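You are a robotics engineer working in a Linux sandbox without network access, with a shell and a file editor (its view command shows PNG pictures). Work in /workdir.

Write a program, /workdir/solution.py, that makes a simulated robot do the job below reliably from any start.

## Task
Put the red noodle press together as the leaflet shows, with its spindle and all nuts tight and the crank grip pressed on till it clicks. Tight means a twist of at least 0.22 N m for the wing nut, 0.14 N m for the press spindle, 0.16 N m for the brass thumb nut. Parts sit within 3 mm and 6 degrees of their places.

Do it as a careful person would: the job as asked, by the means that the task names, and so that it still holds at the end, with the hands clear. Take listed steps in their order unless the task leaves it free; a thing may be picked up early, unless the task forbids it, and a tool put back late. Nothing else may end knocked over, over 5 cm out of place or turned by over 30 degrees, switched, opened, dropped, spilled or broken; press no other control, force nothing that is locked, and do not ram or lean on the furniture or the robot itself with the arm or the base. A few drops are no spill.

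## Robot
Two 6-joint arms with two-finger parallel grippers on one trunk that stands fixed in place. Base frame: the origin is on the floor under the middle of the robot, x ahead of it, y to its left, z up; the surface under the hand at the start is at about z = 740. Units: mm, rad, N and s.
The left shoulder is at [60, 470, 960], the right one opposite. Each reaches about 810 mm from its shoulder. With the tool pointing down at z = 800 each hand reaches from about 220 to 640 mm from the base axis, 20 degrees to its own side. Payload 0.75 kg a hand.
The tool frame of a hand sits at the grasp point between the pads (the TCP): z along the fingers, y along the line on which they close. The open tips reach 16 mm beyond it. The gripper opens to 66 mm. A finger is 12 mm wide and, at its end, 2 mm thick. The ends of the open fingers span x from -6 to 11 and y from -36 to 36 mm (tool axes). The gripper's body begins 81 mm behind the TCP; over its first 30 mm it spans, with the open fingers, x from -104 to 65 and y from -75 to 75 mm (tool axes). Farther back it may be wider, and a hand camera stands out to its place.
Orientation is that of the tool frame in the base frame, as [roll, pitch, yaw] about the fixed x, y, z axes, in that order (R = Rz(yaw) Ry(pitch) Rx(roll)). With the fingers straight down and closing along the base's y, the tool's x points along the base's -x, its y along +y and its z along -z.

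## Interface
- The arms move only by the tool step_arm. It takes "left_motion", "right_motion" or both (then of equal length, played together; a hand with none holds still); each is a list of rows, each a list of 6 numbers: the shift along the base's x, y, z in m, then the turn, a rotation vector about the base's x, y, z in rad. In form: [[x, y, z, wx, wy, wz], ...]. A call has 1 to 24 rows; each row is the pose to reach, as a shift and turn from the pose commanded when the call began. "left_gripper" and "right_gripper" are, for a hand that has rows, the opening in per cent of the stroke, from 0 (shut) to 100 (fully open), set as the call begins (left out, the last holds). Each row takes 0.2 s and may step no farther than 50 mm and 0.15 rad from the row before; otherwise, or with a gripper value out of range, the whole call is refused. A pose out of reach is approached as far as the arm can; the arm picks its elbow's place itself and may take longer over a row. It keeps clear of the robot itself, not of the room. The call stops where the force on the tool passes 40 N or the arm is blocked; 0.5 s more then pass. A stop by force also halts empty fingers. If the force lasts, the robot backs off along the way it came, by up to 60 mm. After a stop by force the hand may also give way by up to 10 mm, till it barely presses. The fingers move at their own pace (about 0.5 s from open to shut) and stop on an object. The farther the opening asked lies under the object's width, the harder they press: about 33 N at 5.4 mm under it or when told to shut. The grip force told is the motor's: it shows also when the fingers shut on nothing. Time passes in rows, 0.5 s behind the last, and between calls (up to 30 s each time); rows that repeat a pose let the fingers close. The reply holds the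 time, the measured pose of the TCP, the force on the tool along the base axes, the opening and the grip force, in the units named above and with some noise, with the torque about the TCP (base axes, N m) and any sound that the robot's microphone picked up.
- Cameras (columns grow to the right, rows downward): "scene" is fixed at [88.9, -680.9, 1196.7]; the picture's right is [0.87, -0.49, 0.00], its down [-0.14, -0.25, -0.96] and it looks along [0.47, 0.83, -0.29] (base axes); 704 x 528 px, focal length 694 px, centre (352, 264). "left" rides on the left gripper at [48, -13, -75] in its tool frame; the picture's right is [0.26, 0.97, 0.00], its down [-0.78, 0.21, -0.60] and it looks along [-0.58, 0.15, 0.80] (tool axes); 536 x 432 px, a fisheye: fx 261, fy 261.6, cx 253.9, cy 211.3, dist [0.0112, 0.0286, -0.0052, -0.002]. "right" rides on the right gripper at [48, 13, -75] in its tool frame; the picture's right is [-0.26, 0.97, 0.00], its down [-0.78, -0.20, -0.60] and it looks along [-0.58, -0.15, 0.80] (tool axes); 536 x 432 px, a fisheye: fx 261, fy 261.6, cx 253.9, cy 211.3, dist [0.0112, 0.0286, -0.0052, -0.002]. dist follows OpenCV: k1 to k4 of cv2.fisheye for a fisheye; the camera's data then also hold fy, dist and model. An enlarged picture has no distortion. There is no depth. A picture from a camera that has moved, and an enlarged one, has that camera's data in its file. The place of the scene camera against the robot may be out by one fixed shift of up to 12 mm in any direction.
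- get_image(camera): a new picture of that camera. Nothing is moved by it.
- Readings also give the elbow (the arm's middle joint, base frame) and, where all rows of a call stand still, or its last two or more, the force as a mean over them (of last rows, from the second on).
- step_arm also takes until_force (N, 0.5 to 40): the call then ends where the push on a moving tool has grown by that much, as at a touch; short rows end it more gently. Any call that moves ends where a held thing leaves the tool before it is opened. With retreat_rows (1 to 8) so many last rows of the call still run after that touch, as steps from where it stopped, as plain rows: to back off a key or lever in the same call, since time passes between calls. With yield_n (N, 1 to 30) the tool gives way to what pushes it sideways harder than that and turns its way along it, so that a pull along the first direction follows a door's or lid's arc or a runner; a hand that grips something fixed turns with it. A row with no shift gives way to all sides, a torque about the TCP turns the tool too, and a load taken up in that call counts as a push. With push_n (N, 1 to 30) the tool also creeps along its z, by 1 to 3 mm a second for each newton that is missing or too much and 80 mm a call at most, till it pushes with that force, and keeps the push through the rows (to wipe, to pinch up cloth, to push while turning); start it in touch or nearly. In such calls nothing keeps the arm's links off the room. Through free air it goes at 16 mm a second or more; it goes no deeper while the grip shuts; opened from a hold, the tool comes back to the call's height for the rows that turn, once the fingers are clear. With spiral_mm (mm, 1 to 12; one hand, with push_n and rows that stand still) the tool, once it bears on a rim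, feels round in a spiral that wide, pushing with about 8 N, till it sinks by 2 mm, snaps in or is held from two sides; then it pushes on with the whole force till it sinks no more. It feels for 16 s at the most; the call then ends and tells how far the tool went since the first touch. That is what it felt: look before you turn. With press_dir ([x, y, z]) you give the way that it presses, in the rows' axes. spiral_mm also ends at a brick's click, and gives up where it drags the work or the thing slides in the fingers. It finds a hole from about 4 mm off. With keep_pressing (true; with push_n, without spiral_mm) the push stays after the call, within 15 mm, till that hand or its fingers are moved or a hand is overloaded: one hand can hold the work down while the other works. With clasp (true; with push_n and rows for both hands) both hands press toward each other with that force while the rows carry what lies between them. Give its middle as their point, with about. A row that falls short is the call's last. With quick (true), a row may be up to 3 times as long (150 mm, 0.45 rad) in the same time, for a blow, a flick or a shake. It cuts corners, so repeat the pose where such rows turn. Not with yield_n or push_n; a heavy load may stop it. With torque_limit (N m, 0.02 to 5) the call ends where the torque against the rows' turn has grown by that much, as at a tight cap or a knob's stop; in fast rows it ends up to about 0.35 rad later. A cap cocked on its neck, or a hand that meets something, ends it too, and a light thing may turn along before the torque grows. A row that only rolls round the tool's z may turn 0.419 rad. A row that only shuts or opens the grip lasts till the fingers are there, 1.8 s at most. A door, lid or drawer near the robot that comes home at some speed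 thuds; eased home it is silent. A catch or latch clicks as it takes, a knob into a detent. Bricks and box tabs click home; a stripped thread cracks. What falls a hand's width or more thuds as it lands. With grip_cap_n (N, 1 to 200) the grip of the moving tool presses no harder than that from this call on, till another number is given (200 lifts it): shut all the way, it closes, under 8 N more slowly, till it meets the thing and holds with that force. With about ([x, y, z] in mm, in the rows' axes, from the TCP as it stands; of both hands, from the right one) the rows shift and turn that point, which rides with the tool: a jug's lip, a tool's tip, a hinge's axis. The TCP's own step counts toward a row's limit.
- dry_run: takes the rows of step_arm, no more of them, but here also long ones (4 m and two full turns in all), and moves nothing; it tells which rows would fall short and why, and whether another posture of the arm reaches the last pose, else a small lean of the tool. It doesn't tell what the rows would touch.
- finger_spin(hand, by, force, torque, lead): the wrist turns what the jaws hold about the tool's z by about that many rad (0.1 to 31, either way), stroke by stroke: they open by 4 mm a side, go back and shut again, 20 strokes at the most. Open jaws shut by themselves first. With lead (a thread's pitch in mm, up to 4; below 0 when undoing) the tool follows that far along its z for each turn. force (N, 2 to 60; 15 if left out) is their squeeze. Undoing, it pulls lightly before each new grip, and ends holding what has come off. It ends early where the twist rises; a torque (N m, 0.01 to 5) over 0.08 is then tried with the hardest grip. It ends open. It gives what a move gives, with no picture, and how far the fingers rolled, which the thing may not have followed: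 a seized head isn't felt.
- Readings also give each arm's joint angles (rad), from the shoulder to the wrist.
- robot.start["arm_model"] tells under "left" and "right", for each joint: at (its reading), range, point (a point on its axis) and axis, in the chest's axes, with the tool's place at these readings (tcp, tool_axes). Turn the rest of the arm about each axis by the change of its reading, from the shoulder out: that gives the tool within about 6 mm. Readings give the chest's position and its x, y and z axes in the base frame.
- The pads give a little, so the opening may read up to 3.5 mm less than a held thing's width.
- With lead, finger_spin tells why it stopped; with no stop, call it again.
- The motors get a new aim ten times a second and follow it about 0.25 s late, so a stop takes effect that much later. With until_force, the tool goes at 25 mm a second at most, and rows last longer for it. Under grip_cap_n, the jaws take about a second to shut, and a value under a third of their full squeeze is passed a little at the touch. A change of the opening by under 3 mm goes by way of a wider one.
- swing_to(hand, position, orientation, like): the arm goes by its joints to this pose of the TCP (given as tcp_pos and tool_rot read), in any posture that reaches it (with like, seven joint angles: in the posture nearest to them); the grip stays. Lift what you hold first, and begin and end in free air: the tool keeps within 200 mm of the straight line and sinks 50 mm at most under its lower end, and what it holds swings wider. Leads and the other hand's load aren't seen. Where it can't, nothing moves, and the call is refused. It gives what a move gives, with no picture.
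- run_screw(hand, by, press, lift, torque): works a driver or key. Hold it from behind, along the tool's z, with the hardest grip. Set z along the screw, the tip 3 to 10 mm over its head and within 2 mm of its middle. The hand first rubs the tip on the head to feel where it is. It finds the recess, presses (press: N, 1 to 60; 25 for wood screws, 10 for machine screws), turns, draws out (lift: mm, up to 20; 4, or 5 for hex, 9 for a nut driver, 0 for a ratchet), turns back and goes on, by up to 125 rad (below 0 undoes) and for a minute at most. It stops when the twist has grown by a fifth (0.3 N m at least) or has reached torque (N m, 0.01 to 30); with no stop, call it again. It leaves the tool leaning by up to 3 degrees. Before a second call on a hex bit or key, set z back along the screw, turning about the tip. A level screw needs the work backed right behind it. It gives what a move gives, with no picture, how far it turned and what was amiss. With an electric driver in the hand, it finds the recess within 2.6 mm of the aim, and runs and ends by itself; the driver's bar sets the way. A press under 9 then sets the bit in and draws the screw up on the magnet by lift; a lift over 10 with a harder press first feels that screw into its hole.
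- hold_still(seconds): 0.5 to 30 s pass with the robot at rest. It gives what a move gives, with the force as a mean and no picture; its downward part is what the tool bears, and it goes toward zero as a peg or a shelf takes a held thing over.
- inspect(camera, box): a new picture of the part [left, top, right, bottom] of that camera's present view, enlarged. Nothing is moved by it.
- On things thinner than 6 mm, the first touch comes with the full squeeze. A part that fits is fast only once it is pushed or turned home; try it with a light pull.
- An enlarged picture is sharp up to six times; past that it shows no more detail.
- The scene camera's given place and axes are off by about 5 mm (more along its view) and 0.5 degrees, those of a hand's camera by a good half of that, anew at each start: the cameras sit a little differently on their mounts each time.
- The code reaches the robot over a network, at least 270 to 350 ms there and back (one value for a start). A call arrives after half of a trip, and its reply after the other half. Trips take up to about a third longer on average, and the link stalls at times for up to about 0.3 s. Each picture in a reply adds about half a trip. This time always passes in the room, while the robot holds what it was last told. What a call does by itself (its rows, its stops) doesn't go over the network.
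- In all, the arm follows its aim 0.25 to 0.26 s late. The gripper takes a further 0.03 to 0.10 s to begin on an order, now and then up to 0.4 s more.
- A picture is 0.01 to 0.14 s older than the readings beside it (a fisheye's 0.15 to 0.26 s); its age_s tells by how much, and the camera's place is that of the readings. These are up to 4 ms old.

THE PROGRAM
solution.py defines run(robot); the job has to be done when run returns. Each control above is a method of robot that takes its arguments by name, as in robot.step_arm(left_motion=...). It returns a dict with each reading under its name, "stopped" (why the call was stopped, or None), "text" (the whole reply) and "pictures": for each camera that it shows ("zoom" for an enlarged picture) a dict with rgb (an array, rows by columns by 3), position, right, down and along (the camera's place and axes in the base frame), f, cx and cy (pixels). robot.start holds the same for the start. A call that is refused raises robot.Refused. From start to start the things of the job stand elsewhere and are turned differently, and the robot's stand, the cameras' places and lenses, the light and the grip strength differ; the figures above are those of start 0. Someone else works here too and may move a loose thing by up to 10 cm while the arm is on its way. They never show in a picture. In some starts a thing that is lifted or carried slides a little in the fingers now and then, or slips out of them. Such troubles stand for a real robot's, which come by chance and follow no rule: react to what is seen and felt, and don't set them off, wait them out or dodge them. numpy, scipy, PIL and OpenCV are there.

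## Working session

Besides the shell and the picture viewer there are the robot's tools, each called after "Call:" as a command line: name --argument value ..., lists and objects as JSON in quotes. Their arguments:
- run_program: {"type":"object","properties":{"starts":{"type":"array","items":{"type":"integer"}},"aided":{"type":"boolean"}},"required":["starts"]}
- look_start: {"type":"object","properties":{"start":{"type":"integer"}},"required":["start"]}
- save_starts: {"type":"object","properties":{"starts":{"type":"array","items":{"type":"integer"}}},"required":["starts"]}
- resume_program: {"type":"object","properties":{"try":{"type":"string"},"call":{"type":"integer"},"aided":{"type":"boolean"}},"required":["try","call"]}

Start 0 reads:
clock: 0.0
left_tcp_pos: [271.0, 102.5, 1056.9]
left_tool_rot: [3.121, -0.012, 3.137]
left_force: [0.4, 0.3, 0.3]
left_moment: [-0.02, -0.02, -0.02]
left_gripper_width: 66.0
left_grip_force: 0.1
left_joint angles: [1.051, 0.239, 0.0, 1.267, 0.0, 1.658, 1.044]
left_elbow: [124.1, 358.1, 1237.0]
right_tcp_pos: [265.1, -116.2, 1103.8]
right_tool_rot: [-3.124, -0.01, -3.138]
right_force: [0.2, -0.2, 0.7]
right_moment: [-0.02, -0.05, -0.03]
right_gripper_width: 66.0
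right_grip_force: 0.1
right_joint angles: [1.045, 0.206, 0.0, 1.155, 0.002, 1.799, 1.04]
right_elbow: [119.9, -366.9, 1240.9]
chest position: [-0.1, -0.2, 960.2]
chest axes: [[1.0, 0.0, 0.0], [0.0, 1.0, 0.0], [0.0, 0.0, 1.0]]
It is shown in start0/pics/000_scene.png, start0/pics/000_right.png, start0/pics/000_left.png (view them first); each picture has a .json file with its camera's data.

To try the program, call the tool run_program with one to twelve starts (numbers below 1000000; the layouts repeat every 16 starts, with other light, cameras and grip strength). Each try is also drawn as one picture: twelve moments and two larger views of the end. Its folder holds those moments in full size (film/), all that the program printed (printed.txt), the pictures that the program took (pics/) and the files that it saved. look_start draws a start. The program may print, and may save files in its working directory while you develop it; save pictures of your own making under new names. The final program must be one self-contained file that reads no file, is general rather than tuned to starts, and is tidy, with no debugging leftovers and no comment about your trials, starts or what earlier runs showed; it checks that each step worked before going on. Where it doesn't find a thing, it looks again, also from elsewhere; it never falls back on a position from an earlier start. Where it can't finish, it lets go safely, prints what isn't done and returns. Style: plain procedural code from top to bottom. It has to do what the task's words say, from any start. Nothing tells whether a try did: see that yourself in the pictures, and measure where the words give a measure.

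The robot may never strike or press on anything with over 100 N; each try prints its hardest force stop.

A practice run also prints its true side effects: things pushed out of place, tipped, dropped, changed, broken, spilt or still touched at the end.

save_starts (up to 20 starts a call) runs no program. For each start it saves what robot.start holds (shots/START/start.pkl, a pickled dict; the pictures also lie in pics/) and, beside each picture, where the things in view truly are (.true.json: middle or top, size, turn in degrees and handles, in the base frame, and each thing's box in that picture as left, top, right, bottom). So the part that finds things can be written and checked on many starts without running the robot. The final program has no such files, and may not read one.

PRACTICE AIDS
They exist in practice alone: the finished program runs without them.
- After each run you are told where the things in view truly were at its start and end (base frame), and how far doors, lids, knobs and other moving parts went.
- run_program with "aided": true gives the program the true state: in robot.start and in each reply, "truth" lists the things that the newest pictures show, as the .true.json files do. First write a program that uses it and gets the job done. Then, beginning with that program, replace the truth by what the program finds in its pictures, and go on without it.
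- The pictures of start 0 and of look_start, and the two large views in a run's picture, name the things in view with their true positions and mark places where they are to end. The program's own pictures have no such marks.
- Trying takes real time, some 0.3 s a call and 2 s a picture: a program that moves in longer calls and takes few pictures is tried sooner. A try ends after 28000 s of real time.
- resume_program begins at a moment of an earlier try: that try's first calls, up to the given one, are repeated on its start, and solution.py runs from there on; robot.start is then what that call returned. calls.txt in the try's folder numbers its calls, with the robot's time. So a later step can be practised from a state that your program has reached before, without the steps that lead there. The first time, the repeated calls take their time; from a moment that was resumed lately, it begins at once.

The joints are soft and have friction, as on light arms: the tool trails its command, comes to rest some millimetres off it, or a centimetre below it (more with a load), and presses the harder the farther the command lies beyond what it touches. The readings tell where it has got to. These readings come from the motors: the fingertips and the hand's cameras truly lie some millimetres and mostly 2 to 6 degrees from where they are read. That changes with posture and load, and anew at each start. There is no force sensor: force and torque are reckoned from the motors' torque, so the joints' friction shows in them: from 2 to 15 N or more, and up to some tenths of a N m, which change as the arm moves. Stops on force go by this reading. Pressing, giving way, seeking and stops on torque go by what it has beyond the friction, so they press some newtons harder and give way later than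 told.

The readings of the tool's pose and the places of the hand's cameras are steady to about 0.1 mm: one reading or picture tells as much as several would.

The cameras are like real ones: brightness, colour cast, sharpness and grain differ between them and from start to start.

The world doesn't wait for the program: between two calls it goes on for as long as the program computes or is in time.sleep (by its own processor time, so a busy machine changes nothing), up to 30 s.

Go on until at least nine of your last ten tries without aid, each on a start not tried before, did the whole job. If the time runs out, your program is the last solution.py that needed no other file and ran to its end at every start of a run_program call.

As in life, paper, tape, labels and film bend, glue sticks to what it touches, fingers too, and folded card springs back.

```bash
cd /workdir; ls -laR . | head -50; cat start0/pics/*.json; nproc; free -g; python3 -c "import cv2, scipy, numpy; print(cv2.__version__, scipy.__version__, numpy.__version__)"; python3 --version; pip list 2>/dev/null
```

```text
.:
total 16
drwxr-xr-x  4 agent agent 4096 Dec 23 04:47 .
drwxr-xr-x 22 root  root  4096 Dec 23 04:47 ..
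drwxr-xr-x  2 agent agent 4096 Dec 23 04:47 pics
drwxr-xr-x  3 agent agent 4096 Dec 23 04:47 start0

./pics:
total 8
drwxr-xr-x 2 agent agent 4096 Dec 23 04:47 .
drwxr-xr-x 4 agent agent 4096 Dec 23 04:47 ..

./start0:
total 12
drwxr-xr-x 3 agent agent 4096 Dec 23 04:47 .
drwxr-xr-x 4 agent agent 4096 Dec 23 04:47 ..
drwxr-xr-x 2 agent agent 4096 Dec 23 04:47 pics

./start0/pics:
total 1228
drwxr-xr-x 2 agent agent   4096 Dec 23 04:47 .
drwxr-xr-x 3 agent agent   4096 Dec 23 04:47 ..
-rw-r--r-- 1 agent agent    271 Jan  1  1970 000_left.json
-rw-r--r-- 1 agent agent 376823 Jan  1  1970 000_left.png
-rw-r--r-- 1 agent agent    273 Jan  1  1970 000_right.json
-rw-r--r-- 1 agent agent 322505 Jan  1  1970 000_right.png
-rw-r--r-- 1 agent agent    195 Jan  1  1970 000_scene.json
-rw-r--r-- 1 agent agent 536127 Jan  1  1970 000_scene.png
{"position": [223.1, 88.7, 1131.6], "right": [-0.2514, 0.9676, 0.0223], "down": [0.7832, 0.1898, 0.5922], "along": [0.5687, 0.1664, -0.8055], "f": 261.0, "cx": 253.9, "cy": 211.3, "fy": 261.6, "dist": [0.0112, 0.0286, -0.0052, -0.002], "model": "fisheye", "age_s": 0.162}{"position": [217.5, -102.8, 1178.1], "right": [0.2516, 0.9676, -0.019], "down": [0.7822, -0.1917, 0.5927], "along": [0.5699, -0.164, -0.8052], "f": 261.0, "cx": 253.9, "cy": 211.3, "fy": 261.6, "dist": [0.0112, 0.0286, -0.0052, -0.002], "model": "fisheye", "age_s": 0.178}{"position": [88.9, -680.9, 1196.7], "right": [0.8696, -0.4938, 0.0], "down": [-0.1414, -0.249, -0.9581], "along": [0.4731, 0.8331, -0.2864], "f": 694.5, "cx": 352.0, "cy": 264.0, "age_s": 0.111}2
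               total        used        free      shared  buff/cache   available
Mem:               3           0           3           0           0           3
Swap:              0           0           0
4.12.0 1.16.1 2.3.5
Python 3.13.15
```

View /workdir/start0/pics/000_scene.png

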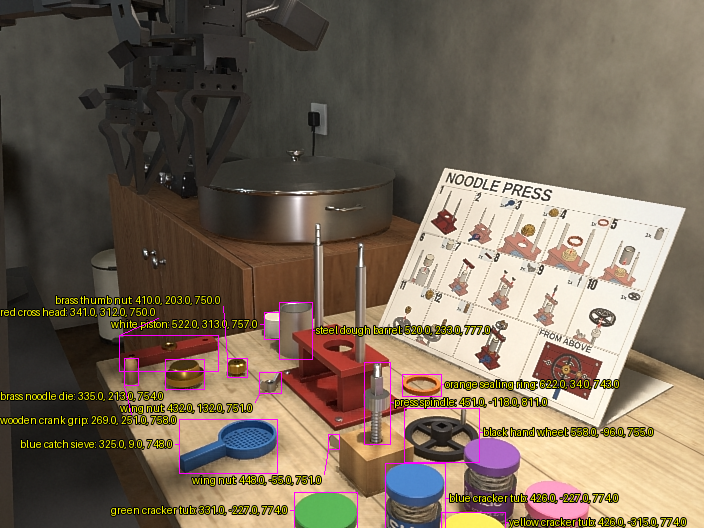

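View /workdir/start0/pics/000_right.png

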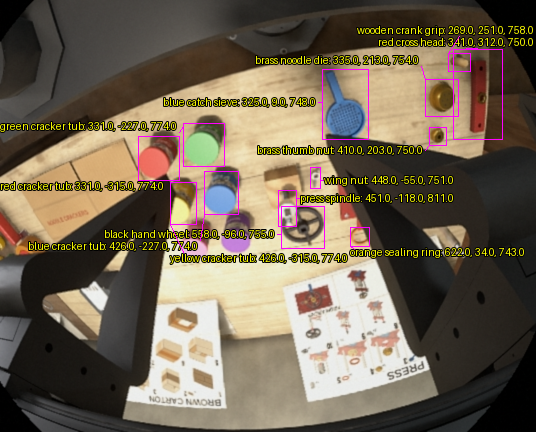

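View /workdir/start0/pics/000_left.png

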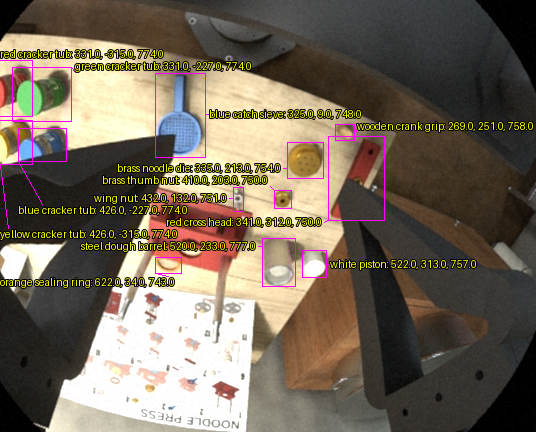

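Call:
save_starts --starts '[0,1,2,3,4,5,6,7,8,9,10,11,12,13,14,15]'

```text
shots/0: start.pkl, pics/000_scene.true.json, pics/000_right.true.json, pics/000_left.true.json
shots/1: start.pkl, pics/000_scene.true.json, pics/000_right.true.json, pics/000_left.true.json
shots/2: start.pkl, pics/000_scene.true.json, pics/000_right.true.json, pics/000_left.true.json
shots/3: start.pkl, pics/000_scene.true.json, pics/000_right.true.json, pics/000_left.true.json
shots/4: start.pkl, pics/000_scene.true.json, pics/000_right.true.json, pics/000_left.true.json
shots/5: start.pkl, pics/000_scene.true.json, pics/000_right.true.json, pics/000_left.true.json
shots/6: start.pkl, pics/000_scene.true.json, pics/000_right.true.json, pics/000_left.true.json
shots/7: start.pkl, pics/000_scene.true.json, pics/000_right.true.json, pics/000_left.true.json
shots/8: start.pkl, pics/000_scene.true.json, pics/000_right.true.json, pics/000_left.true.json
shots/9: start.pkl, pics/000_scene.true.json, pics/000_right.true.json, pics/000_left.true.json
shots/10: start.pkl, pics/000_scene.true.json, pics/000_right.true.json, pics/000_left.true.json
shots/11: start.pkl, pics/000_scene.true.json, pics/000_right.true.json, pics/000_left.true.json
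shots/12: start.pkl, pics/000_scene.true.json, pics/000_right.true.json, pics/000_left.true.json
shots/13: start.pkl, pics/000_scene.true.json, pics/000_right.true.json, pics/000_left.true.json
shots/14: start.pkl, pics/000_scene.true.json, pics/000_right.true.json, pics/000_left.true.json
shots/15: start.pkl, pics/000_scene.true.json, pics/000_right.true.json, pics/000_left.true.json
```

```bash
cd /workdir; ls -R shots | head -40; cat shots/0/pics/*scene.true.json
```

```text
shots:
0
1
10
11
12
13
14
15
2
3
4
5
6
7
8
9

shots/0:
pics
start.pkl

shots/0/pics:
000_left.json
000_left.png
000_left.true.json
000_right.json
000_right.png
000_right.true.json
000_scene.json
000_scene.png
000_scene.true.json

shots/1:
pics
start.pkl

shots/1/pics:
000_left.json
000_left.png
{"time_s": 0.0, "things": [{"name": "blue catch sieve", "centre": [325.0, 9.0, 748.0], "size": [70.0, 123.0, 17.0], "yaw": -79.0, "tilt": 0, "foot_top_z": [740.0, 757.0], "box": [179, 419, 277, 473]}, {"name": "brass noodle die", "centre": [335.0, 213.0, 754.0], "size": [54.0, 54.0, 28.0], "yaw": -142.0, "tilt": 0, "foot_top_z": [740.0, 768.0], "box": [165, 359, 204, 389]}, {"name": "orange sealing ring", "centre": [622.0, 34.0, 743.0], "size": [54.0, 54.0, 7.0], "yaw": -49.0, "tilt": 0, "foot_top_z": [740.0, 747.0], "box": [402, 374, 441, 396]}, {"name": "steel dough barrel", "centre": [520.0, 233.0, 777.0], "size": [52.0, 52.0, 75.0], "yaw": -99.0, "tilt": 0, "foot_top_z": [740.0, 815.0], "box": [279, 302, 312, 359]}, {"name": "white piston", "centre": [522.0, 313.0, 757.0], "size": [42.0, 42.0, 34.0], "yaw": 45.0, "tilt": 0, "foot_top_z": [740.0, 774.0], "box": [264, 312, 279, 339]}, {"name": "red cross head", "centre": [341.0, 312.0, 750.0], "size": [146.0, 30.0, 20.0], "yaw": 2.0, "tilt": 0, "foot_top_z":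 [740.0, 760.0], "box": [119, 335, 218, 371]}, {"name": "black hand wheel", "centre": [558.0, -96.0, 755.0], "size": [90.0, 90.0, 30.0], "yaw": 12.0, "tilt": 0, "foot_top_z": [740.0, 770.0], "box": [404, 408, 479, 462]}, {"name": "wing nut", "centre": [432.0, 132.0, 751.0], "size": [40.0, 16.0, 22.0], "yaw": 20.0, "tilt": 0, "foot_top_z": [740.0, 762.0], "box": [259, 372, 281, 393]}, {"name": "wing nut", "centre": [448.0, -55.0, 751.0], "size": [40.0, 16.0, 22.0], "yaw": -21.0, "tilt": 0, "foot_top_z": [740.0, 762.0], "box": [328, 434, 339, 449]}, {"name": "press spindle", "centre": [451.0, -118.0, 811.0], "size": [28.0, 28.0, 134.0], "yaw": -90.0, "tilt": 0, "foot_top_z": [744.0, 878.0], "box": [364, 362, 390, 444]}, {"name": "brass thumb nut", "centre": [410.0, 203.0, 750.0], "size": [28.0, 28.0, 20.0], "yaw": 5.0, "tilt": 0, "foot_top_z": [740.0, 760.0], "box": [227, 358, 247, 377]}, {"name": "wooden crank grip", "centre": [269.0, 251.0, 758.0], "size": [18.0, 18.0, 36.0], "yaw": 124.0, "tilt": 0, "foot_top_z": [740.0, 776.0], "box": [124, 358, 138, 385]}, {"name": "green cracker tub", "centre": [331.0, -227.0, 774.0], "size": [56.0, 56.0, 68.0], "yaw": -101.0, "tilt": 0, "foot_top_z": [740.0, 808.0], "box": [294, 492, 357, 528]}, {"name": "blue cracker tub", "centre": [426.0, -227.0, 774.0], "size": [56.0, 56.0, 68.0], "yaw": -83.0, "tilt": 0, "foot_top_z": [740.0, 808.0], "box": [385, 463, 445, 528]}, {"name": "red cracker tub", "centre": [331.0, -315.0, 774.0], "size": [56.0, 56.0, 68.0], "yaw": -110.0, "tilt": 0, "foot_top_z": [740.0, 808.0]}, {"name": "yellow cracker tub", "centre": [426.0, -315.0, 774.0], "size": [56.0, 56.0, 68.0], "yaw": -92.0, "tilt": 0, "foot_top_z": [740.0, 808.0], "box": [441, 512, 505, 528]}]}
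```

```bash
cd /workdir; python3 -c "
import pickle, pprint
s=pickle.load(open('shots/0/start.pkl','rb'))
for k,v in s.items():
    if k=='pictures':
        for c,p in v.items(): print(c,{a:(b.shape if a=='rgb' else b) for a,b in p.items()})
    else: print(k, ':', v)
"
python3 -c "
from PIL import Image
for g in range(4):
    W=Image.new('RGB',(1408,1056))
    for i in range(4):
        W.paste(Image.open(f'/workdir/shots/{g*4+i}/pics/000_scene.png'),((i%2)*704,(i//2)*528))
    W.save(f'/tmp/m{g}.png')
"
```

```text
stopped : None
text : clock: 0.0
left_tcp_pos: [271.0, 102.5, 1056.9]
left_tool_rot: [3.121, -0.012, 3.137]
left_force: [0.4, 0.3, 0.3]
left_moment: [-0.02, -0.02, -0.02]
left_gripper_width: 66.0
left_grip_force: 0.1
left_joint angles: [1.051, 0.239, 0.0, 1.267, 0.0, 1.658, 1.044]
left_elbow: [124.1, 358.1, 1237.0]
right_tcp_pos: [265.1, -116.2, 1103.8]
right_tool_rot: [-3.124, -0.01, -3.138]
right_force: [0.2, -0.2, 0.7]
right_moment: [-0.02, -0.05, -0.03]
right_gripper_width: 66.0
right_grip_force: 0.1
right_joint angles: [1.045, 0.206, 0.0, 1.155, 0.002, 1.799, 1.04]
right_elbow: [119.9, -366.9, 1240.9]
chest position: [-0.1, -0.2, 960.2]
chest axes: [[1.0, 0.0, 0.0], [0.0, 1.0, 0.0], [0.0, 0.0, 1.0]]
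clock : 0.0
left_tcp_pos : [271.0, 102.5, 1056.9]
left_tool_rot : [3.121, -0.012, 3.137]
left_force : [0.4, 0.3, 0.3]
left_moment : [-0.02, -0.02, -0.02]
left_gripper_width : 66.0
left_grip_force : 0.1
left_joint angles : [1.051, 0.239, 0.0, 1.267, 0.0, 1.658, 1.044]
left_elbow : [124.1, 358.1, 1237.0]
right_tcp_pos : [265.1, -116.2, 1103.8]
right_tool_rot : [-3.124, -0.01, -3.138]
right_force : [0.2, -0.2, 0.7]
right_moment : [-0.02, -0.05, -0.03]
right_gripper_width : 66.0
right_grip_force : 0.1
right_joint angles : [1.045, 0.206, 0.0, 1.155, 0.002, 1.799, 1.04]
right_elbow : [119.9, -366.9, 1240.9]
chest position : [-0.1, -0.2, 960.2]
chest axes : [[1.0, 0.0, 0.0], [0.0, 1.0, 0.0], [0.0, 0.0, 1.0]]
scene {'position': array([  88.9, -680.9, 1196.7]), 'right': array([ 0.8696, -0.4938,  0.    ]), 'down': array([-0.1414, -0.249 , -0.9581]), 'along': array([ 0.4731,  0.8331, -0.2864]), 'f': 694.5, 'cx': 352.0, 'cy': 264.0, 'age_s': 0.111, 'rgb': (528, 704, 3)}
right {'position': array([ 217.5, -102.8, 1178.1]), 'right': array([ 0.2516,  0.9676, -0.019 ]), 'down': array([ 0.7822, -0.1917,  0.5927]), 'along': array([ 0.5699, -0.164 , -0.8052]), 'f': 261.0, 'cx': 253.9, 'cy': 211.3, 'fy': 261.6, 'dist': array([ 0.0112,  0.0286, -0.0052, -0.002 ]), 'model': 'fisheye', 'age_s': 0.178, 'rgb': (432, 536, 3)}
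left {'position': array([ 223.1,   88.7, 1131.6]), 'right': array([-0.2514,  0.9676,  0.0223]), 'down': array([0.7832, 0.1898, 0.5922]), 'along': array([ 0.5687,  0.1664, -0.8055]), 'f': 261.0, 'cx': 253.9, 'cy': 211.3, 'fy': 261.6, 'dist': array([ 0.0112,  0.0286, -0.0052, -0.002 ]), 'model': 'fisheye', 'age_s': 0.162, 'rgb': (432, 536, 3)}
arm_model : {'left': {'at': [1.04999, 0.23946, 0.0, 1.26693, 0.0007, 1.65876, 1.04423], 'range': [[-3.05433, 3.05433], [-1.81514, 1.22173], [0.0, 0.0], [0.03491, 3.10669], [-3.05433, 3.05433], [-1.8326, 2.19911], [-3.05433, 3.05433]], 'point': [[60.0, 470.0, -48.0], [60.0, 470.0, 0.0], [60.0, 470.0, 0.0], [124.2, 358.1, 277.3], [223.5, 185.0, 290.2], [273.2, 98.4, 296.6], [271.9, 100.5, 191.9]], 'axis': [[0.0, 0.0, -1.0], [0.8674, 0.4976, 0.0], [0.0, 0.0, 0.0], [0.8674, 0.4976, 0.0], [-0.4966, 0.8656, -0.0642], [0.8674, 0.4976, -0.0007], [0.0124, -0.0202, 0.9997]], 'slides': [False, False, False, False, False, False, False], 'tcp': [270.8, 102.5, 96.9], 'tool_axes': [[-0.9999, 0.0048, 0.0117], [0.0051, 0.9998, 0.0202], [-0.0116, 0.0202, -0.9997]]}, 'right': {'at': [1.04493, 0.20595, 0.0, 1.15628, 0.00087, 1.80013, 1.04004], 'range': [[-3.05433, 3.05433], [-1.81514, 1.22173], [0.0, 0.0], [0.03491, 3.10669], [-3.05433, 3.05433], [-1.8326, 2.19911], [-3.05433, 3.05433]], 'point': [[60.0, -470.0, -48.1], [60.0, -470.0, 0.0], [60.0, -470.0, 0.0], [120.1, -366.5, 281.5], [218.3, -197.3, 322.9], [267.4, -112.7, 343.6], [266.2, -114.5, 238.9]], 'axis': [[0.0, 0.0, 1.0], [-0.8649, 0.5019, 0.0], [0.0, 0.0, 0.0], [-0.8649, 0.5019, 0.0], [0.491, 0.8462, 0.2071], [-0.865, 0.5018, 0.0009], [-0.0112, -0.0175, -0.9998]], 'slides': [False, False, False, False, False, False, False], 'tcp': [265.2, -116.2, 143.9], 'tool_axes': [[-0.9999, -0.0043, 0.0105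], [-0.0045, 0.9998, -0.0174], [-0.0104, -0.0175, -0.9998]]}}
```

View /tmp/m0.png

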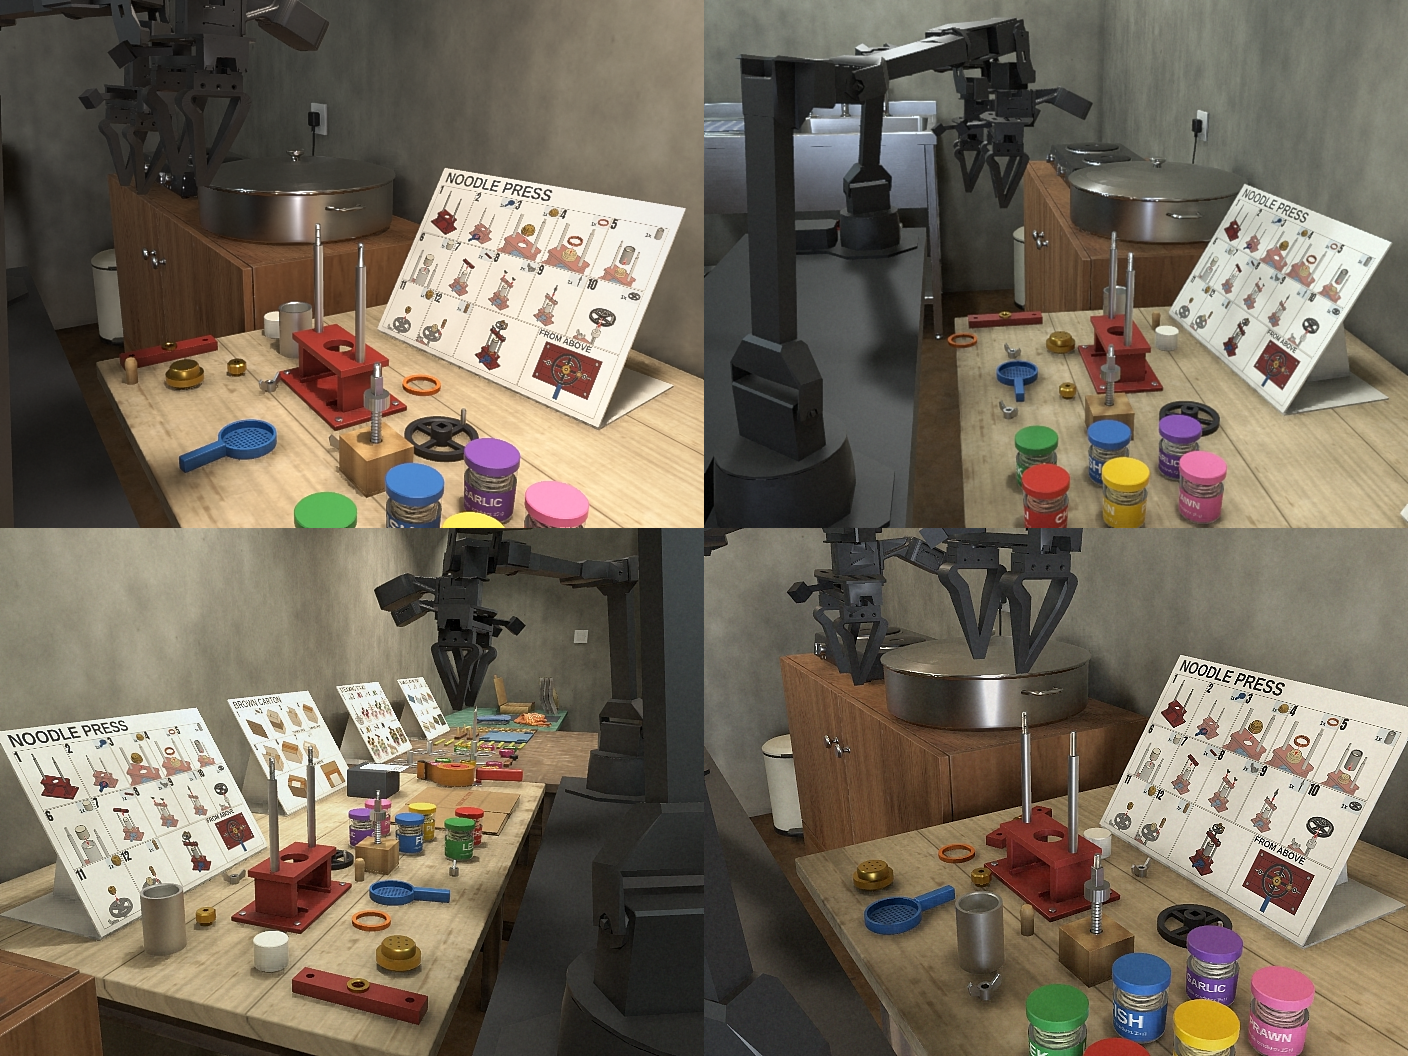

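View /tmp/m1.png

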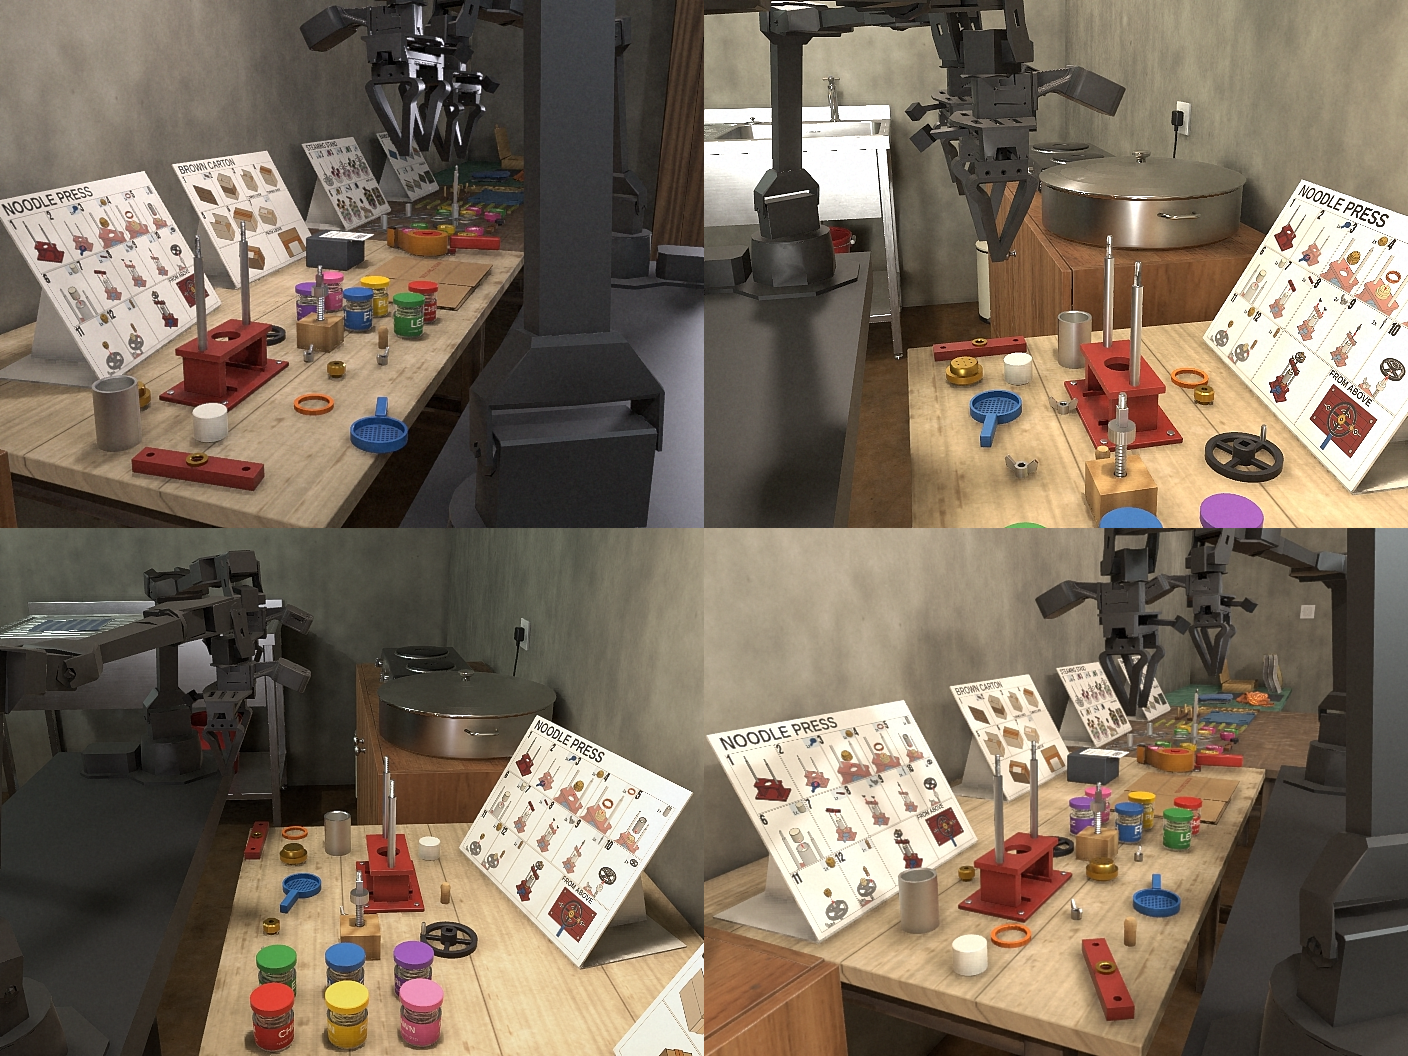

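```bash
cd /workdir; cat > /tmp/tab.py <<'E'
import json,glob,pickle
D={}
for s in range(16):
    seen={}
    for c in ['scene','left','right']:
        for t in json.load(open(f'shots/{s}/pics/000_{c}.true.json'))['things']:
            seen[(t['name'],tuple(t['centre']))]=t
    for (n,c),t in seen.items(): D.setdefault(n,[]).append((s,t))
for n,l in D.items():
    print(n,l[0][1]['size'], {k for s,t in l for k in t})
    print('   ',' '.join(f"{s}:({t['centre'][0]:.0f},{t['centre'][1]:.0f},{t['centre'][2]:.0f};{t['yaw']:.0f},{t['tilt']})" for s,t in l))
for s in range(16):
    st=pickle.load(open(f'shots/{s}/start.pkl','rb'))
    print(s,st['left_tcp_pos'],st['right_tcp_pos'],st['chest position'],st['pictures']['scene']['position'],st['pictures']['scene']['f'],st['pictures']['left']['f'],st['pictures']['left']['cx'],st['pictures']['left']['dist'])
E
python3 /tmp/tab.py
cat > solution.py <<'E'
import numpy as np
def run(robot):
    print(robot.start['text'])
    for b in ([375,160,690,430],[420,175,560,270],[520,190,690,290],[390,230,540,320],[510,260,670,360],[375,275,530,380],[500,320,640,420],[270,210,420,430],[330,350,490,500],[110,320,290,400],[170,400,290,480]):
        r=robot.inspect(camera='scene',box=b)
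        print(r['text'], r['pictures']['zoom']['rgb'].shape, {k:v for k,v in r['pictures']['zoom'].items() if k!='rgb'})
E
```

```text
blue catch sieve [70.0, 123.0, 17.0] {'centre', 'box', 'name', 'yaw', 'foot_top_z', 'tilt', 'size'}
    0:(325,9,748;-79,0) 1:(335,-55,749;-3,0) 2:(359,-6,748;-80,0) 3:(322,3,748;99,0) 4:(305,82,748;17,0) 5:(343,90,748;-16,0) 6:(347,53,749;-19,0) 7:(308,15,748;15,0) 8:(303,156,749;9,0) 9:(302,239,748;-171,0) 10:(394,77,748;116,0) 11:(324,-4,748;-173,0) 12:(248,252,749;7,0) 13:(306,75,748;-137,0) 14:(321,-40,748;-13,0) 15:(389,189,748;-94,0)
brass noodle die [54.0, 54.0, 28.0] {'centre', 'box', 'name', 'yaw', 'foot_top_z', 'tilt', 'size'}
    0:(335,213,754;-142,0) 1:(425,70,754;25,0) 2:(313,191,754;-10,0) 3:(308,105,754;-147,0) 4:(642,143,754;156,0) 5:(318,219,754;157,0) 6:(336,193,754;-88,0) 7:(412,-32,754;-111,0) 8:(308,284,754;88,0) 9:(403,291,754;151,0) 10:(404,188,754;-74,0) 11:(284,147,754;-98,0) 12:(358,285,754;-175,0) 13:(311,215,754;-70,0) 14:(307,114,754;-149,0) 15:(350,383,754;54,0)
orange sealing ring [54.0, 54.0, 7.0] {'centre', 'box', 'name', 'yaw', 'foot_top_z', 'tilt', 'size'}
    0:(622,34,743;-49,0) 1:(249,127,743;-136,0) 2:(383,97,743;42,0) 3:(442,127,743;-91,0) 4:(410,54,743;30,0) 5:(640,143,743;-172,0) 6:(334,310,743;-149,0) 7:(455,211,743;-80,0) 8:(402,171,743;-64,0) 9:(602,195,743;-28,0) 10:(631,79,743;-8,0) 11:(376,175,743;-63,0) 12:(557,167,743;-164,0) 13:(422,181,743;98,0) 14:(408,130,743;138,0) 15:(567,395,743;-163,0)
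steel dough barrel [52.0, 52.0, 75.0] {'centre', 'box', 'name', 'yaw', 'foot_top_z', 'tilt', 'size'}
    0:(520,233,777;-99,0) 1:(550,162,777;57,0) 2:(602,260,777;-154,0) 3:(348,-140,777;115,0) 4:(587,230,777;95,0) 5:(490,241,777;75,0) 6:(423,231,777;47,0) 7:(587,229,777;49,0) 8:(597,312,777;-160,0) 9:(620,306,777;113,0) 10:(586,230,777;-75,0) 11:(612,273,777;130,0) 12:(569,312,777;-137,0) 13:(513,221,777;-16,0) 14:(499,219,777;122,0) 15:(621,177,777;7,0)
white piston [42.0, 42.0, 34.0] {'centre', 'box', 'name', 'yaw', 'foot_top_z', 'tilt', 'size'}
    0:(522,313,757;45,0) 1:(621,53,757;-17,0) 2:(453,250,757;-32,0) 3:(621,18,757;-139,0) 4:(493,176,757;33,0) 5:(395,201,757;-179,0) 6:(601,194,757;89,0) 7:(466,295,757;-134,0) 8:(619,424,757;126,0) 9:(541,330,757;-77,0) 10:(496,285,757;-160,0) 11:(628,143,757;167,0) 12:(410,381,757;95,0) 13:(622,108,757;156,0) 14:(600,146,757;-8,0) 15:(466,340,757;-42,0)
red cross head [146.0, 30.0, 20.0] {'centre', 'box', 'name', 'yaw', 'foot_top_z', 'tilt', 'size'}
    0:(341,312,750;2,0) 1:(335,204,750;1,0) 2:(329,283,750;-2,0) 3:(568,155,750;-153,0) 4:(455,259,750;7,0) 5:(350,305,750;1,0) 6:(259,272,750;87,0) 7:(306,257,750;122,0) 8:(359,362,750;-12,0) 9:(370,388,750;-17,0) 10:(354,294,750;-3,0) 11:(344,292,750;3,0) 12:(316,442,750;0,0) 13:(368,285,750;-2,0) 14:(374,240,750;3,0) 15:(635,305,750;89,0)
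black hand wheel [90.0, 90.0, 30.0] {'centre', 'box', 'name', 'yaw', 'foot_top_z', 'tilt', 'size'}
    0:(558,-96,755;12,0) 1:(577,-208,755;-122,0) 2:(541,-111,755;162,0) 3:(596,-220,755;-89,0) 4:(613,-159,755;117,0) 5:(622,-61,755;30,0) 6:(592,-104,755;163,0) 7:(544,-117,755;68,0) 8:(591,-20,755;-172,0) 9:(561,15,755;-19,0) 10:(623,-85,755;-112,0) 11:(548,-103,755;-62,0) 12:(525,53,755;-96,0) 13:(584,-94,755;-108,0) 14:(567,-135,755;24,0) 15:(583,44,755;147,0)
wing nut [40.0, 16.0, 22.0] {'centre', 'box', 'name', 'yaw', 'foot_top_z', 'tilt', 'size'}
    0:(432,132,751;20,0) 0:(448,-55,751;-21,0) 1:(310,-156,751;-51,0) 1:(335,51,751;131,0) 2:(318,-130,751;100,0) 2:(642,40,751;51,0) 3:(633,-71,751;-170,0) 3:(322,-200,751;-180,0) 4:(375,-127,751;-96,0) 4:(488,-94,751;-84,0) 5:(361,-31,751;151,0) 5:(439,95,751;160,1) 6:(311,-148,751;-58,0) 6:(430,-38,751;108,0) 7:(377,-129,751;-79,0) 7:(397,121,751;-48,0) 8:(596,165,751;-99,0) 8:(385,261,751;-132,0) 9:(289,47,751;50,0) 9:(381,114,751;-41,0) 10:(272,-84,751;-99,0) 10:(386,-139,751;-60,0) 11:(286,-140,751;-116,0) 11:(380,101,751;-149,0) 12:(320,68,751;18,0) 12:(267,121,751;136,0) 13:(371,-121,751;68,0) 13:(408,71,751;-96,0) 14:(346,-186,751;-125,0) 14:(458,-90,751;171,0) 15:(313,79,751;80,0) 15:(560,-47,751;164,0)
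press spindle [28.0, 28.0, 134.0] {'centre', 'box', 'name', 'yaw', 'foot_top_z', 'tilt', 'size'}
    0:(451,-118,811;-90,0) 1:(451,-218,811;-90,0) 2:(451,-118,811;-90,0) 3:(451,-218,811;-90,0) 4:(501,-168,811;-90,0) 5:(451,-118,811;-90,0) 6:(451,-118,811;-90,0) 7:(451,-118,811;-90,0) 8:(451,-18,811;-90,0) 9:(451,-18,811;-90,0) 10:(451,-118,811;-90,0) 11:(451,-118,811;-90,0) 12:(401,32,811;-90,0) 13:(451,-118,811;-90,0) 14:(451,-168,811;-90,0) 15:(451,-18,811;-90,0)
brass thumb nut [28.0, 28.0, 20.0] {'centre', 'box', 'name', 'yaw', 'foot_top_z', 'tilt', 'size'}
    0:(410,203,750;5,0) 1:(409,-108,750;55,0) 2:(593,186,750;-60,0) 3:(432,25,750;90,0) 4:(423,-54,750;53,0) 5:(633,78,750;-107,0) 6:(311,-61,750;-41,0) 7:(611,68,750;41,0) 8:(370,26,750;-54,0) 9:(345,-22,750;-4,0) 10:(386,-38,750;-53,0) 11:(620,5,750;140,0) 12:(360,205,750;174,0) 13:(281,-32,750;-24,0) 14:(403,-73,750;-74,0) 15:(411,111,750;-172,0)
wooden crank grip [18.0, 18.0, 36.0] {'centre', 'box', 'name', 'yaw', 'foot_top_z', 'tilt', 'size'}
    0:(269,251,758;124,0) 1:(624,136,758;84,0) 2:(457,-49,758;103,0) 3:(421,-117,758;154,0) 4:(399,-195,758;-68,0) 5:(450,-56,758;18,0) 6:(605,19,758;-7,0) 7:(306,161,758;-85,0) 8:(380,-34,758;65,0) 9:(366,64,758;-42,0) 10:(327,169,758;132,0) 11:(415,29,758;177,0) 12:(346,372,758;-100,0) 13:(565,304,758;45,0) 14:(416,-218,758;-12,0) 15:(286,166,758;-164,0)
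green cracker tub [56.0, 56.0, 68.0] {'centre', 'box', 'name', 'yaw', 'foot_top_z', 'tilt', 'size'}
    0:(331,-227,774;-101,0) 1:(331,-327,774;-101,0) 2:(331,-227,774;-101,0) 3:(331,-327,774;-101,0) 4:(381,-277,774;-101,0) 5:(331,-227,774;-101,0) 6:(331,-227,774;-101,0) 7:(331,-227,774;-101,0) 8:(331,-127,774;-101,0) 9:(331,-127,774;-101,0) 10:(331,-227,774;-101,0) 11:(331,-227,774;-101,0) 12:(281,-77,774;-101,0) 13:(331,-227,774;-101,0) 14:(331,-277,774;-101,0) 15:(331,-127,774;-101,0)
blue cracker tub [56.0, 56.0, 68.0] {'centre', 'box', 'name', 'yaw', 'foot_top_z', 'tilt', 'size'}
    0:(426,-227,774;-83,0) 1:(426,-327,774;-83,0) 2:(426,-227,774;-83,0) 3:(426,-327,774;-83,0) 4:(476,-277,774;-83,0) 5:(426,-227,774;-83,0) 6:(426,-227,774;-83,0) 7:(426,-227,774;-83,0) 8:(426,-127,774;-83,0) 9:(426,-127,774;-83,0) 10:(426,-227,774;-83,0) 11:(426,-227,774;-83,0) 12:(376,-77,774;-83,0) 13:(426,-227,774;-83,0) 14:(426,-277,774;-83,0) 15:(426,-127,774;-83,0)
red cracker tub [56.0, 56.0, 68.0] {'centre', 'box', 'name', 'yaw', 'foot_top_z', 'tilt', 'size'}
    0:(331,-315,774;-110,0) 1:(331,-415,774;-110,0) 2:(331,-315,774;-110,0) 3:(331,-415,774;-110,0) 4:(381,-365,774;-110,0) 5:(331,-315,774;-110,0) 6:(331,-315,774;-110,0) 7:(331,-315,774;-110,0) 8:(331,-215,774;-110,0) 9:(331,-215,774;-110,0) 10:(331,-315,774;-110,0) 11:(331,-315,774;-110,0) 12:(281,-165,774;-110,0) 13:(331,-315,774;-110,0) 14:(331,-365,774;-110,0) 15:(331,-215,774;-110,0)
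yellow cracker tub [56.0, 56.0, 68.0] {'centre', 'box', 'name', 'yaw', 'foot_top_z', 'tilt', 'size'}
    0:(426,-315,774;-92,0) 2:(426,-315,774;-92,0) 3:(426,-415,774;-92,0) 5:(426,-315,774;-92,0) 6:(426,-315,774;-92,0) 7:(426,-315,774;-92,0) 8:(426,-215,774;-92,0) 9:(426,-215,774;-92,0) 10:(426,-315,774;-92,0) 11:(426,-315,774;-92,0) 12:(376,-165,774;-92,0) 13:(426,-315,774;-92,0) 15:(426,-215,774;-92,0)
purple cracker tub [56.0, 56.0, 68.0] {'centre', 'box', 'name', 'yaw', 'foot_top_z', 'tilt', 'size'}
    1:(521,-327,774;-65,0) 14:(521,-277,774;-65,0)
0 [271.0, 102.5, 1056.9] [265.1, -116.2, 1103.8] [-0.1, -0.2, 960.2] [  88.9 -680.9 1196.7] 694.5 261.0 253.9 [ 0.0112  0.0286 -0.0052 -0.002 ]
1 [278.7, 78.3, 1056.7] [305.5, -178.1, 1095.0] [-0.0, 0.1, 960.1] [  231.3 -1146.   1314.4] 725.3 261.0 253.9 [ 0.0112  0.0286 -0.0052 -0.002 ]
2 [270.0, 104.5, 1057.1] [319.3, -151.3, 1058.0] [-0.1, -0.0, 959.9] [ 111.   814.9 1102.9] 594.2 261.0 253.9 [ 0.0112  0.0286 -0.0052 -0.002 ]
3 [287.2, 31.5, 1056.0] [319.1, -270.8, 1115.2] [0.0, -0.1, 959.8] [  43.4 -782.7 1213.9] 725.3 261.0 253.9 [ 0.0112  0.0286 -0.0052 -0.002 ]
4 [258.4, 131.1, 1103.4] [272.4, -96.1, 1079.1] [-0.1, -0.0, 959.8] [  40.2  840.1 1148. ] 693.1 261.0 253.9 [ 0.0112  0.0286 -0.0052 -0.002 ]
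5 [320.7, 149.2, 1057.0] [325.8, -136.5, 1057.0] [-0.1, 0.0, 960.0] [ 246.5 -699.3 1215.5] 687.2 261.0 253.9 [ 0.0112  0.0286 -0.0052 -0.002 ]
6 [269.0, 107.2, 1102.0] [269.7, -104.8, 1057.1] [-0.2, 0.2, 960.0] [  416.  -1061.3  1385.9] 725.3 261.0 253.9 [ 0.0112  0.0286 -0.0052 -0.002 ]
7 [318.2, 154.4, 1057.2] [270.1, -103.3, 1085.3] [-0.1, -0.1, 960.1] [ 114.4  859.6 1142.5] 605.8 261.0 253.9 [ 0.0112  0.0286 -0.0052 -0.002 ]
8 [425.3, 348.1, 1057.7] [286.9, -20.4, 1055.0] [0.0, 0.1, 960.1] [  59.8  973.  1223.4] 725.3 261.0 253.9 [ 0.0112  0.0286 -0.0052 -0.002 ]
9 [319.8, 270.1, 1092.1] [281.6, -61.7, 1056.8] [0.1, -0.3, 960.0] [ 154.6 -647.5 1242.2] 679.6 261.0 253.9 [ 0.0112  0.0286 -0.0052 -0.002 ]
10 [305.7, 179.0, 1100.9] [275.2, -88.9, 1056.8] [0.0, 0.1, 959.9] [ 228.4  824.6 1244.1] 579.0 261.0 253.9 [ 0.0112  0.0286 -0.0052 -0.002 ]
11 [268.2, 111.3, 1093.4] [271.1, -100.2, 1057.1] [0.1, 0.1, 959.9] [ 159.8  831.6 1233.1] 592.2 261.0 253.9 [ 0.0112  0.0286 -0.0052 -0.002 ]
12 [348.7, 387.5, 1108.2] [285.5, -35.0, 1055.9] [-0.1, 0.1, 960.0] [-252.4 -385.5 1217.6] 725.3 261.0 253.9 [ 0.0112  0.0286 -0.0052 -0.002 ]
13 [323.5, 144.1, 1056.9] [321.4, -145.8, 1058.0] [0.0, 0.2, 960.1] [ 543.1  891.9 1205.4] 630.9 261.0 253.9 [ 0.0112  0.0286 -0.0052 -0.002 ]
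14 [273.5, 93.5, 1057.1] [325.5, -137.6, 1057.3] [-0.0, 0.1, 960.0] [ 131.2 -720.8 1263.4] 622.6 261.0 253.9 [ 0.0112  0.0286 -0.0052 -0.002 ]
15 [280.7, 216.6, 1128.4] [283.5, -52.1, 1056.0] [0.1, 0.0, 960.0] [ 106.7  907.1 1305.2] 615.0 261.0 253.9 [ 0.0112  0.0286 -0.0052 -0.002 ]
```

Call:
run_program --starts '[0]'

```text
start 0: the program ran to its end; ended at 6 s after 11 calls; force stops 0; side effects: none; picture: runs/002_start0/film.png
truly, at the start (base frame, mm): blue catch sieve middle [325.0, 9.0, 748.0], turned -79.0 degrees; brass noodle die middle [335.0, 213.0, 754.0], turned -142.0 degrees; orange sealing ring middle [622.0, 34.0, 743.0], turned -49.0 degrees; steel dough barrel middle [520.0, 233.0, 777.0], turned -99.0 degrees; white piston middle [522.0, 313.0, 757.0], turned 45.0 degrees; red cross head middle [341.0, 312.0, 750.0], turned 2.0 degrees; black hand wheel middle [558.0, -96.0, 755.0], turned 12.0 degrees; wing nut middle [432.0, 132.0, 751.0], turned 20.0 degrees; wing nut middle [448.0, -55.0, 751.0], turned -21.0 degrees; press spindle middle [451.0, -118.0, 811.0], turned -90.0 degrees; brass thumb nut middle [410.0, 203.0, 750.0], turned 5.0 degrees; wooden crank grip middle [269.0, 251.0, 758.0], turned 124.0 degrees; green cracker tub middle [331.0, -227.0, 774.0], turned -101.0 degrees; blue cracker tub middle [426.0, -227.0, 774.0], turned -83.0 degrees; red cracker tub middle [331.0, -315.0, 774.0], turned -110.0 degrees; yellow cracker tub middle [426.0, -315.0, 774.0], turned -92.0 degrees
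truly, at the end (base frame, mm): blue catch sieve middle [325.0, 9.0, 748.0], turned -79.0 degrees; brass noodle die middle [335.0, 213.0, 754.0], turned -142.0 degrees; orange sealing ring middle [622.0, 34.0, 743.0], turned -49.0 degrees; steel dough barrel middle [520.0, 233.0, 777.0], turned -99.0 degrees; white piston middle [522.0, 313.0, 757.0], turned 45.0 degrees; red cross head middle [341.0, 312.0, 750.0], turned 2.0 degrees; black hand wheel middle [558.0, -96.0, 755.0], turned 12.0 degrees; wing nut middle [432.0, 132.0, 751.0], turned 20.0 degrees; wing nut middle [448.0, -55.0, 751.0], turned -21.0 degrees; press spindle middle [451.0, -118.0, 811.0], turned -90.0 degrees; brass thumb nut middle [410.0, 203.0, 750.0], turned 5.0 degrees; wooden crank grip middle [269.0, 251.0, 758.0], turned 124.0 degrees; green cracker tub middle [331.0, -227.0, 774.0], turned -101.0 degrees; blue cracker tub middle [426.0, -227.0, 774.0], turned -83.0 degrees; red cracker tub middle [331.0, -315.0, 774.0], turned -110.0 degrees; yellow cracker tub middle [426.0, -315.0, 774.0], turned -92.0 degrees
y([-0.1414, -0.249 , -0.9581]), 'along': array([ 0.4731,  0.8331, -0.2864]), 'f': 2875.9, 'cx': -695.7, 'cy': 363.4, 'age_s': 0.108}
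4.69 times; it has an f, cx and cy of its own (528, 704, 3) {'position': array([  88.9, -680.9, 1196.7]), 'right': array([ 0.8696, -0.4938,  0.    ]), 'down': array([-0.1414, -0.249 , -0.9581]), 'along': array([ 0.4731,  0.8331, -0.2864]), 'f': 3259.4, 'cx': -178.3, 'cy': 212.4, 'age_s': 0.122}
4.40 times; it has an f, cx and cy of its own (528, 704, 3) {'position': array([  88.9, -680.9, 1196.7]), 'right': array([ 0.8696, -0.4938,  0.    ]), 'down': array([-0.1414, -0.249 , -0.9581]), 'along': array([ 0.4731,  0.8331, -0.2864]), 'f': 3055.7, 'cx': -695.2, 'cy': 61.6, 'age_s': 0.11}
4.54 times; it has an f, cx and cy of its own (528, 704, 3) {'position': array([  88.9, -680.9, 1196.7]), 'right': array([ 0.8696, -0.4938,  0.    ]), 'down': array([-0.1414, -0.249 , -0.9581]), 'along': array([ 0.4731,  0.8331, -0.2864]), 'f': 3154.3, 'cx': -104.5, 'cy': -24.4, 'age_s': 0.117}
5.03 times; it has an f, cx and cy of its own (528, 704, 3) {'position': array([  88.9, -680.9, 1196.7]), 'right': array([ 0.8696, -0.4938,  0.    ]), 'down': array([-0.1414, -0.249 , -0.9581]), 'along': array([ 0.4731,  0.8331, -0.2864]), 'f': 3492.2, 'cx': -744.2, 'cy': -269.0, 'age_s': 0.111}
2.40 times; it has an f, cx and cy of its own (528, 704, 3) {'position': array([  88.9, -680.9, 1196.7]), 'right': array([ 0.8696, -0.4938,  0.    ]), 'down': array([-0.1414, -0.249 , -0.9581]), 'along': array([ 0.4731,  0.8331, -0.2864]), 'f': 1666.7, 'cx': 368.8, 'cy': 129.6, 'age_s': 0.115}
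3.52 times; it has an f, cx and cy of its own (528, 704, 3) {'position': array([  88.9, -680.9, 1196.7]), 'right': array([ 0.8696, -0.4938,  0.    ]), 'down': array([-0.1414, -0.249 , -0.9581]), 'along': array([ 0.4731,  0.8331, -0.2864]), 'f': 2444.6, 'cx': 147.8, 'cy': -302.7, 'age_s': 0.112}
3.91 times; it has an f, cx and cy of its own (528, 704, 3) {'position': array([  88.9, -680.9, 1196.7]), 'right': array([ 0.8696, -0.4938,  0.    ]), 'down': array([-0.1414, -0.249 , -0.9581]), 'along': array([ 0.4731,  0.8331, -0.2864]), 'f': 2716.2, 'cx': 946.5, 'cy': -111.5, 'age_s': 0.126}
5.87 times; it has an f, cx and cy of its own (528, 704, 3) {'position': array([  88.9, -680.9, 1196.7]), 'right': array([ 0.8696, -0.4938,  0.    ]), 'down': array([-0.1414, -0.249 , -0.9581]), 'along': array([ 0.4731,  0.8331, -0.2864]), 'f': 4074.3, 'cx': 1067.7, 'cy': -768.5, 'age_s': 0.113}
```

```bash
cd /workdir; ls -R runs/002_start0; cat runs/002_start0/calls.txt; python3 -c "
from PIL import Image
import glob
f=sorted(glob.glob('runs/002_start0/pics/*zoom*.png'))
print(f)
for g in range(3):
    W=Image.new('RGB',(1408,1056))
    for i,p in enumerate(f[g*4:g*4+4]):
        W.paste(Image.open(p),((i%2)*704,(i//2)*528))
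    W.save(f'/tmp/z{g}.png')
"
```

```text
runs/002_start0:
calls.txt
film
film.png
pics
printed.txt
solution.py

runs/002_start0/film:
00_0s.png
01_0s.png
02_0s.png
03_5s.png
04_5s.png
05_5s.png
06_5s.png
07_5s.png
08_5s.png
09_6s.png
10_6s.png
11_6s.png

runs/002_start0/pics:
000_left.json
000_left.png
000_right.json
000_right.png
000_scene.json
000_scene.png
001_zoom.json
001_zoom.png
002_zoom.json
002_zoom.png
003_zoom.json
003_zoom.png
004_zoom.json
004_zoom.png
005_zoom.json
005_zoom.png
006_zoom.json
006_zoom.png
007_zoom.json
007_zoom.png
008_zoom.json
008_zoom.png
009_zoom.json
009_zoom.png
010_zoom.json
010_zoom.png
012_zoom.json
012_zoom.png
1 0.2 s inspect
2 0.8 s inspect
3 1.3 s inspect
4 2.0 s inspect
5 2.5 s inspect
6 3.1 s inspect
7 3.6 s inspect
8 4.2 s inspect
9 4.7 s inspect
10 5.3 s inspect
11 6.1 s inspect
['runs/002_start0/pics/001_zoom.png', 'runs/002_start0/pics/002_zoom.png', 'runs/002_start0/pics/003_zoom.png', 'runs/002_start0/pics/004_zoom.png', 'runs/002_start0/pics/005_zoom.png', 'runs/002_start0/pics/006_zoom.png', 'runs/002_start0/pics/007_zoom.png', 'runs/002_start0/pics/008_zoom.png', 'runs/002_start0/pics/009_zoom.png', 'runs/002_start0/pics/010_zoom.png', 'runs/002_start0/pics/012_zoom.png']
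```

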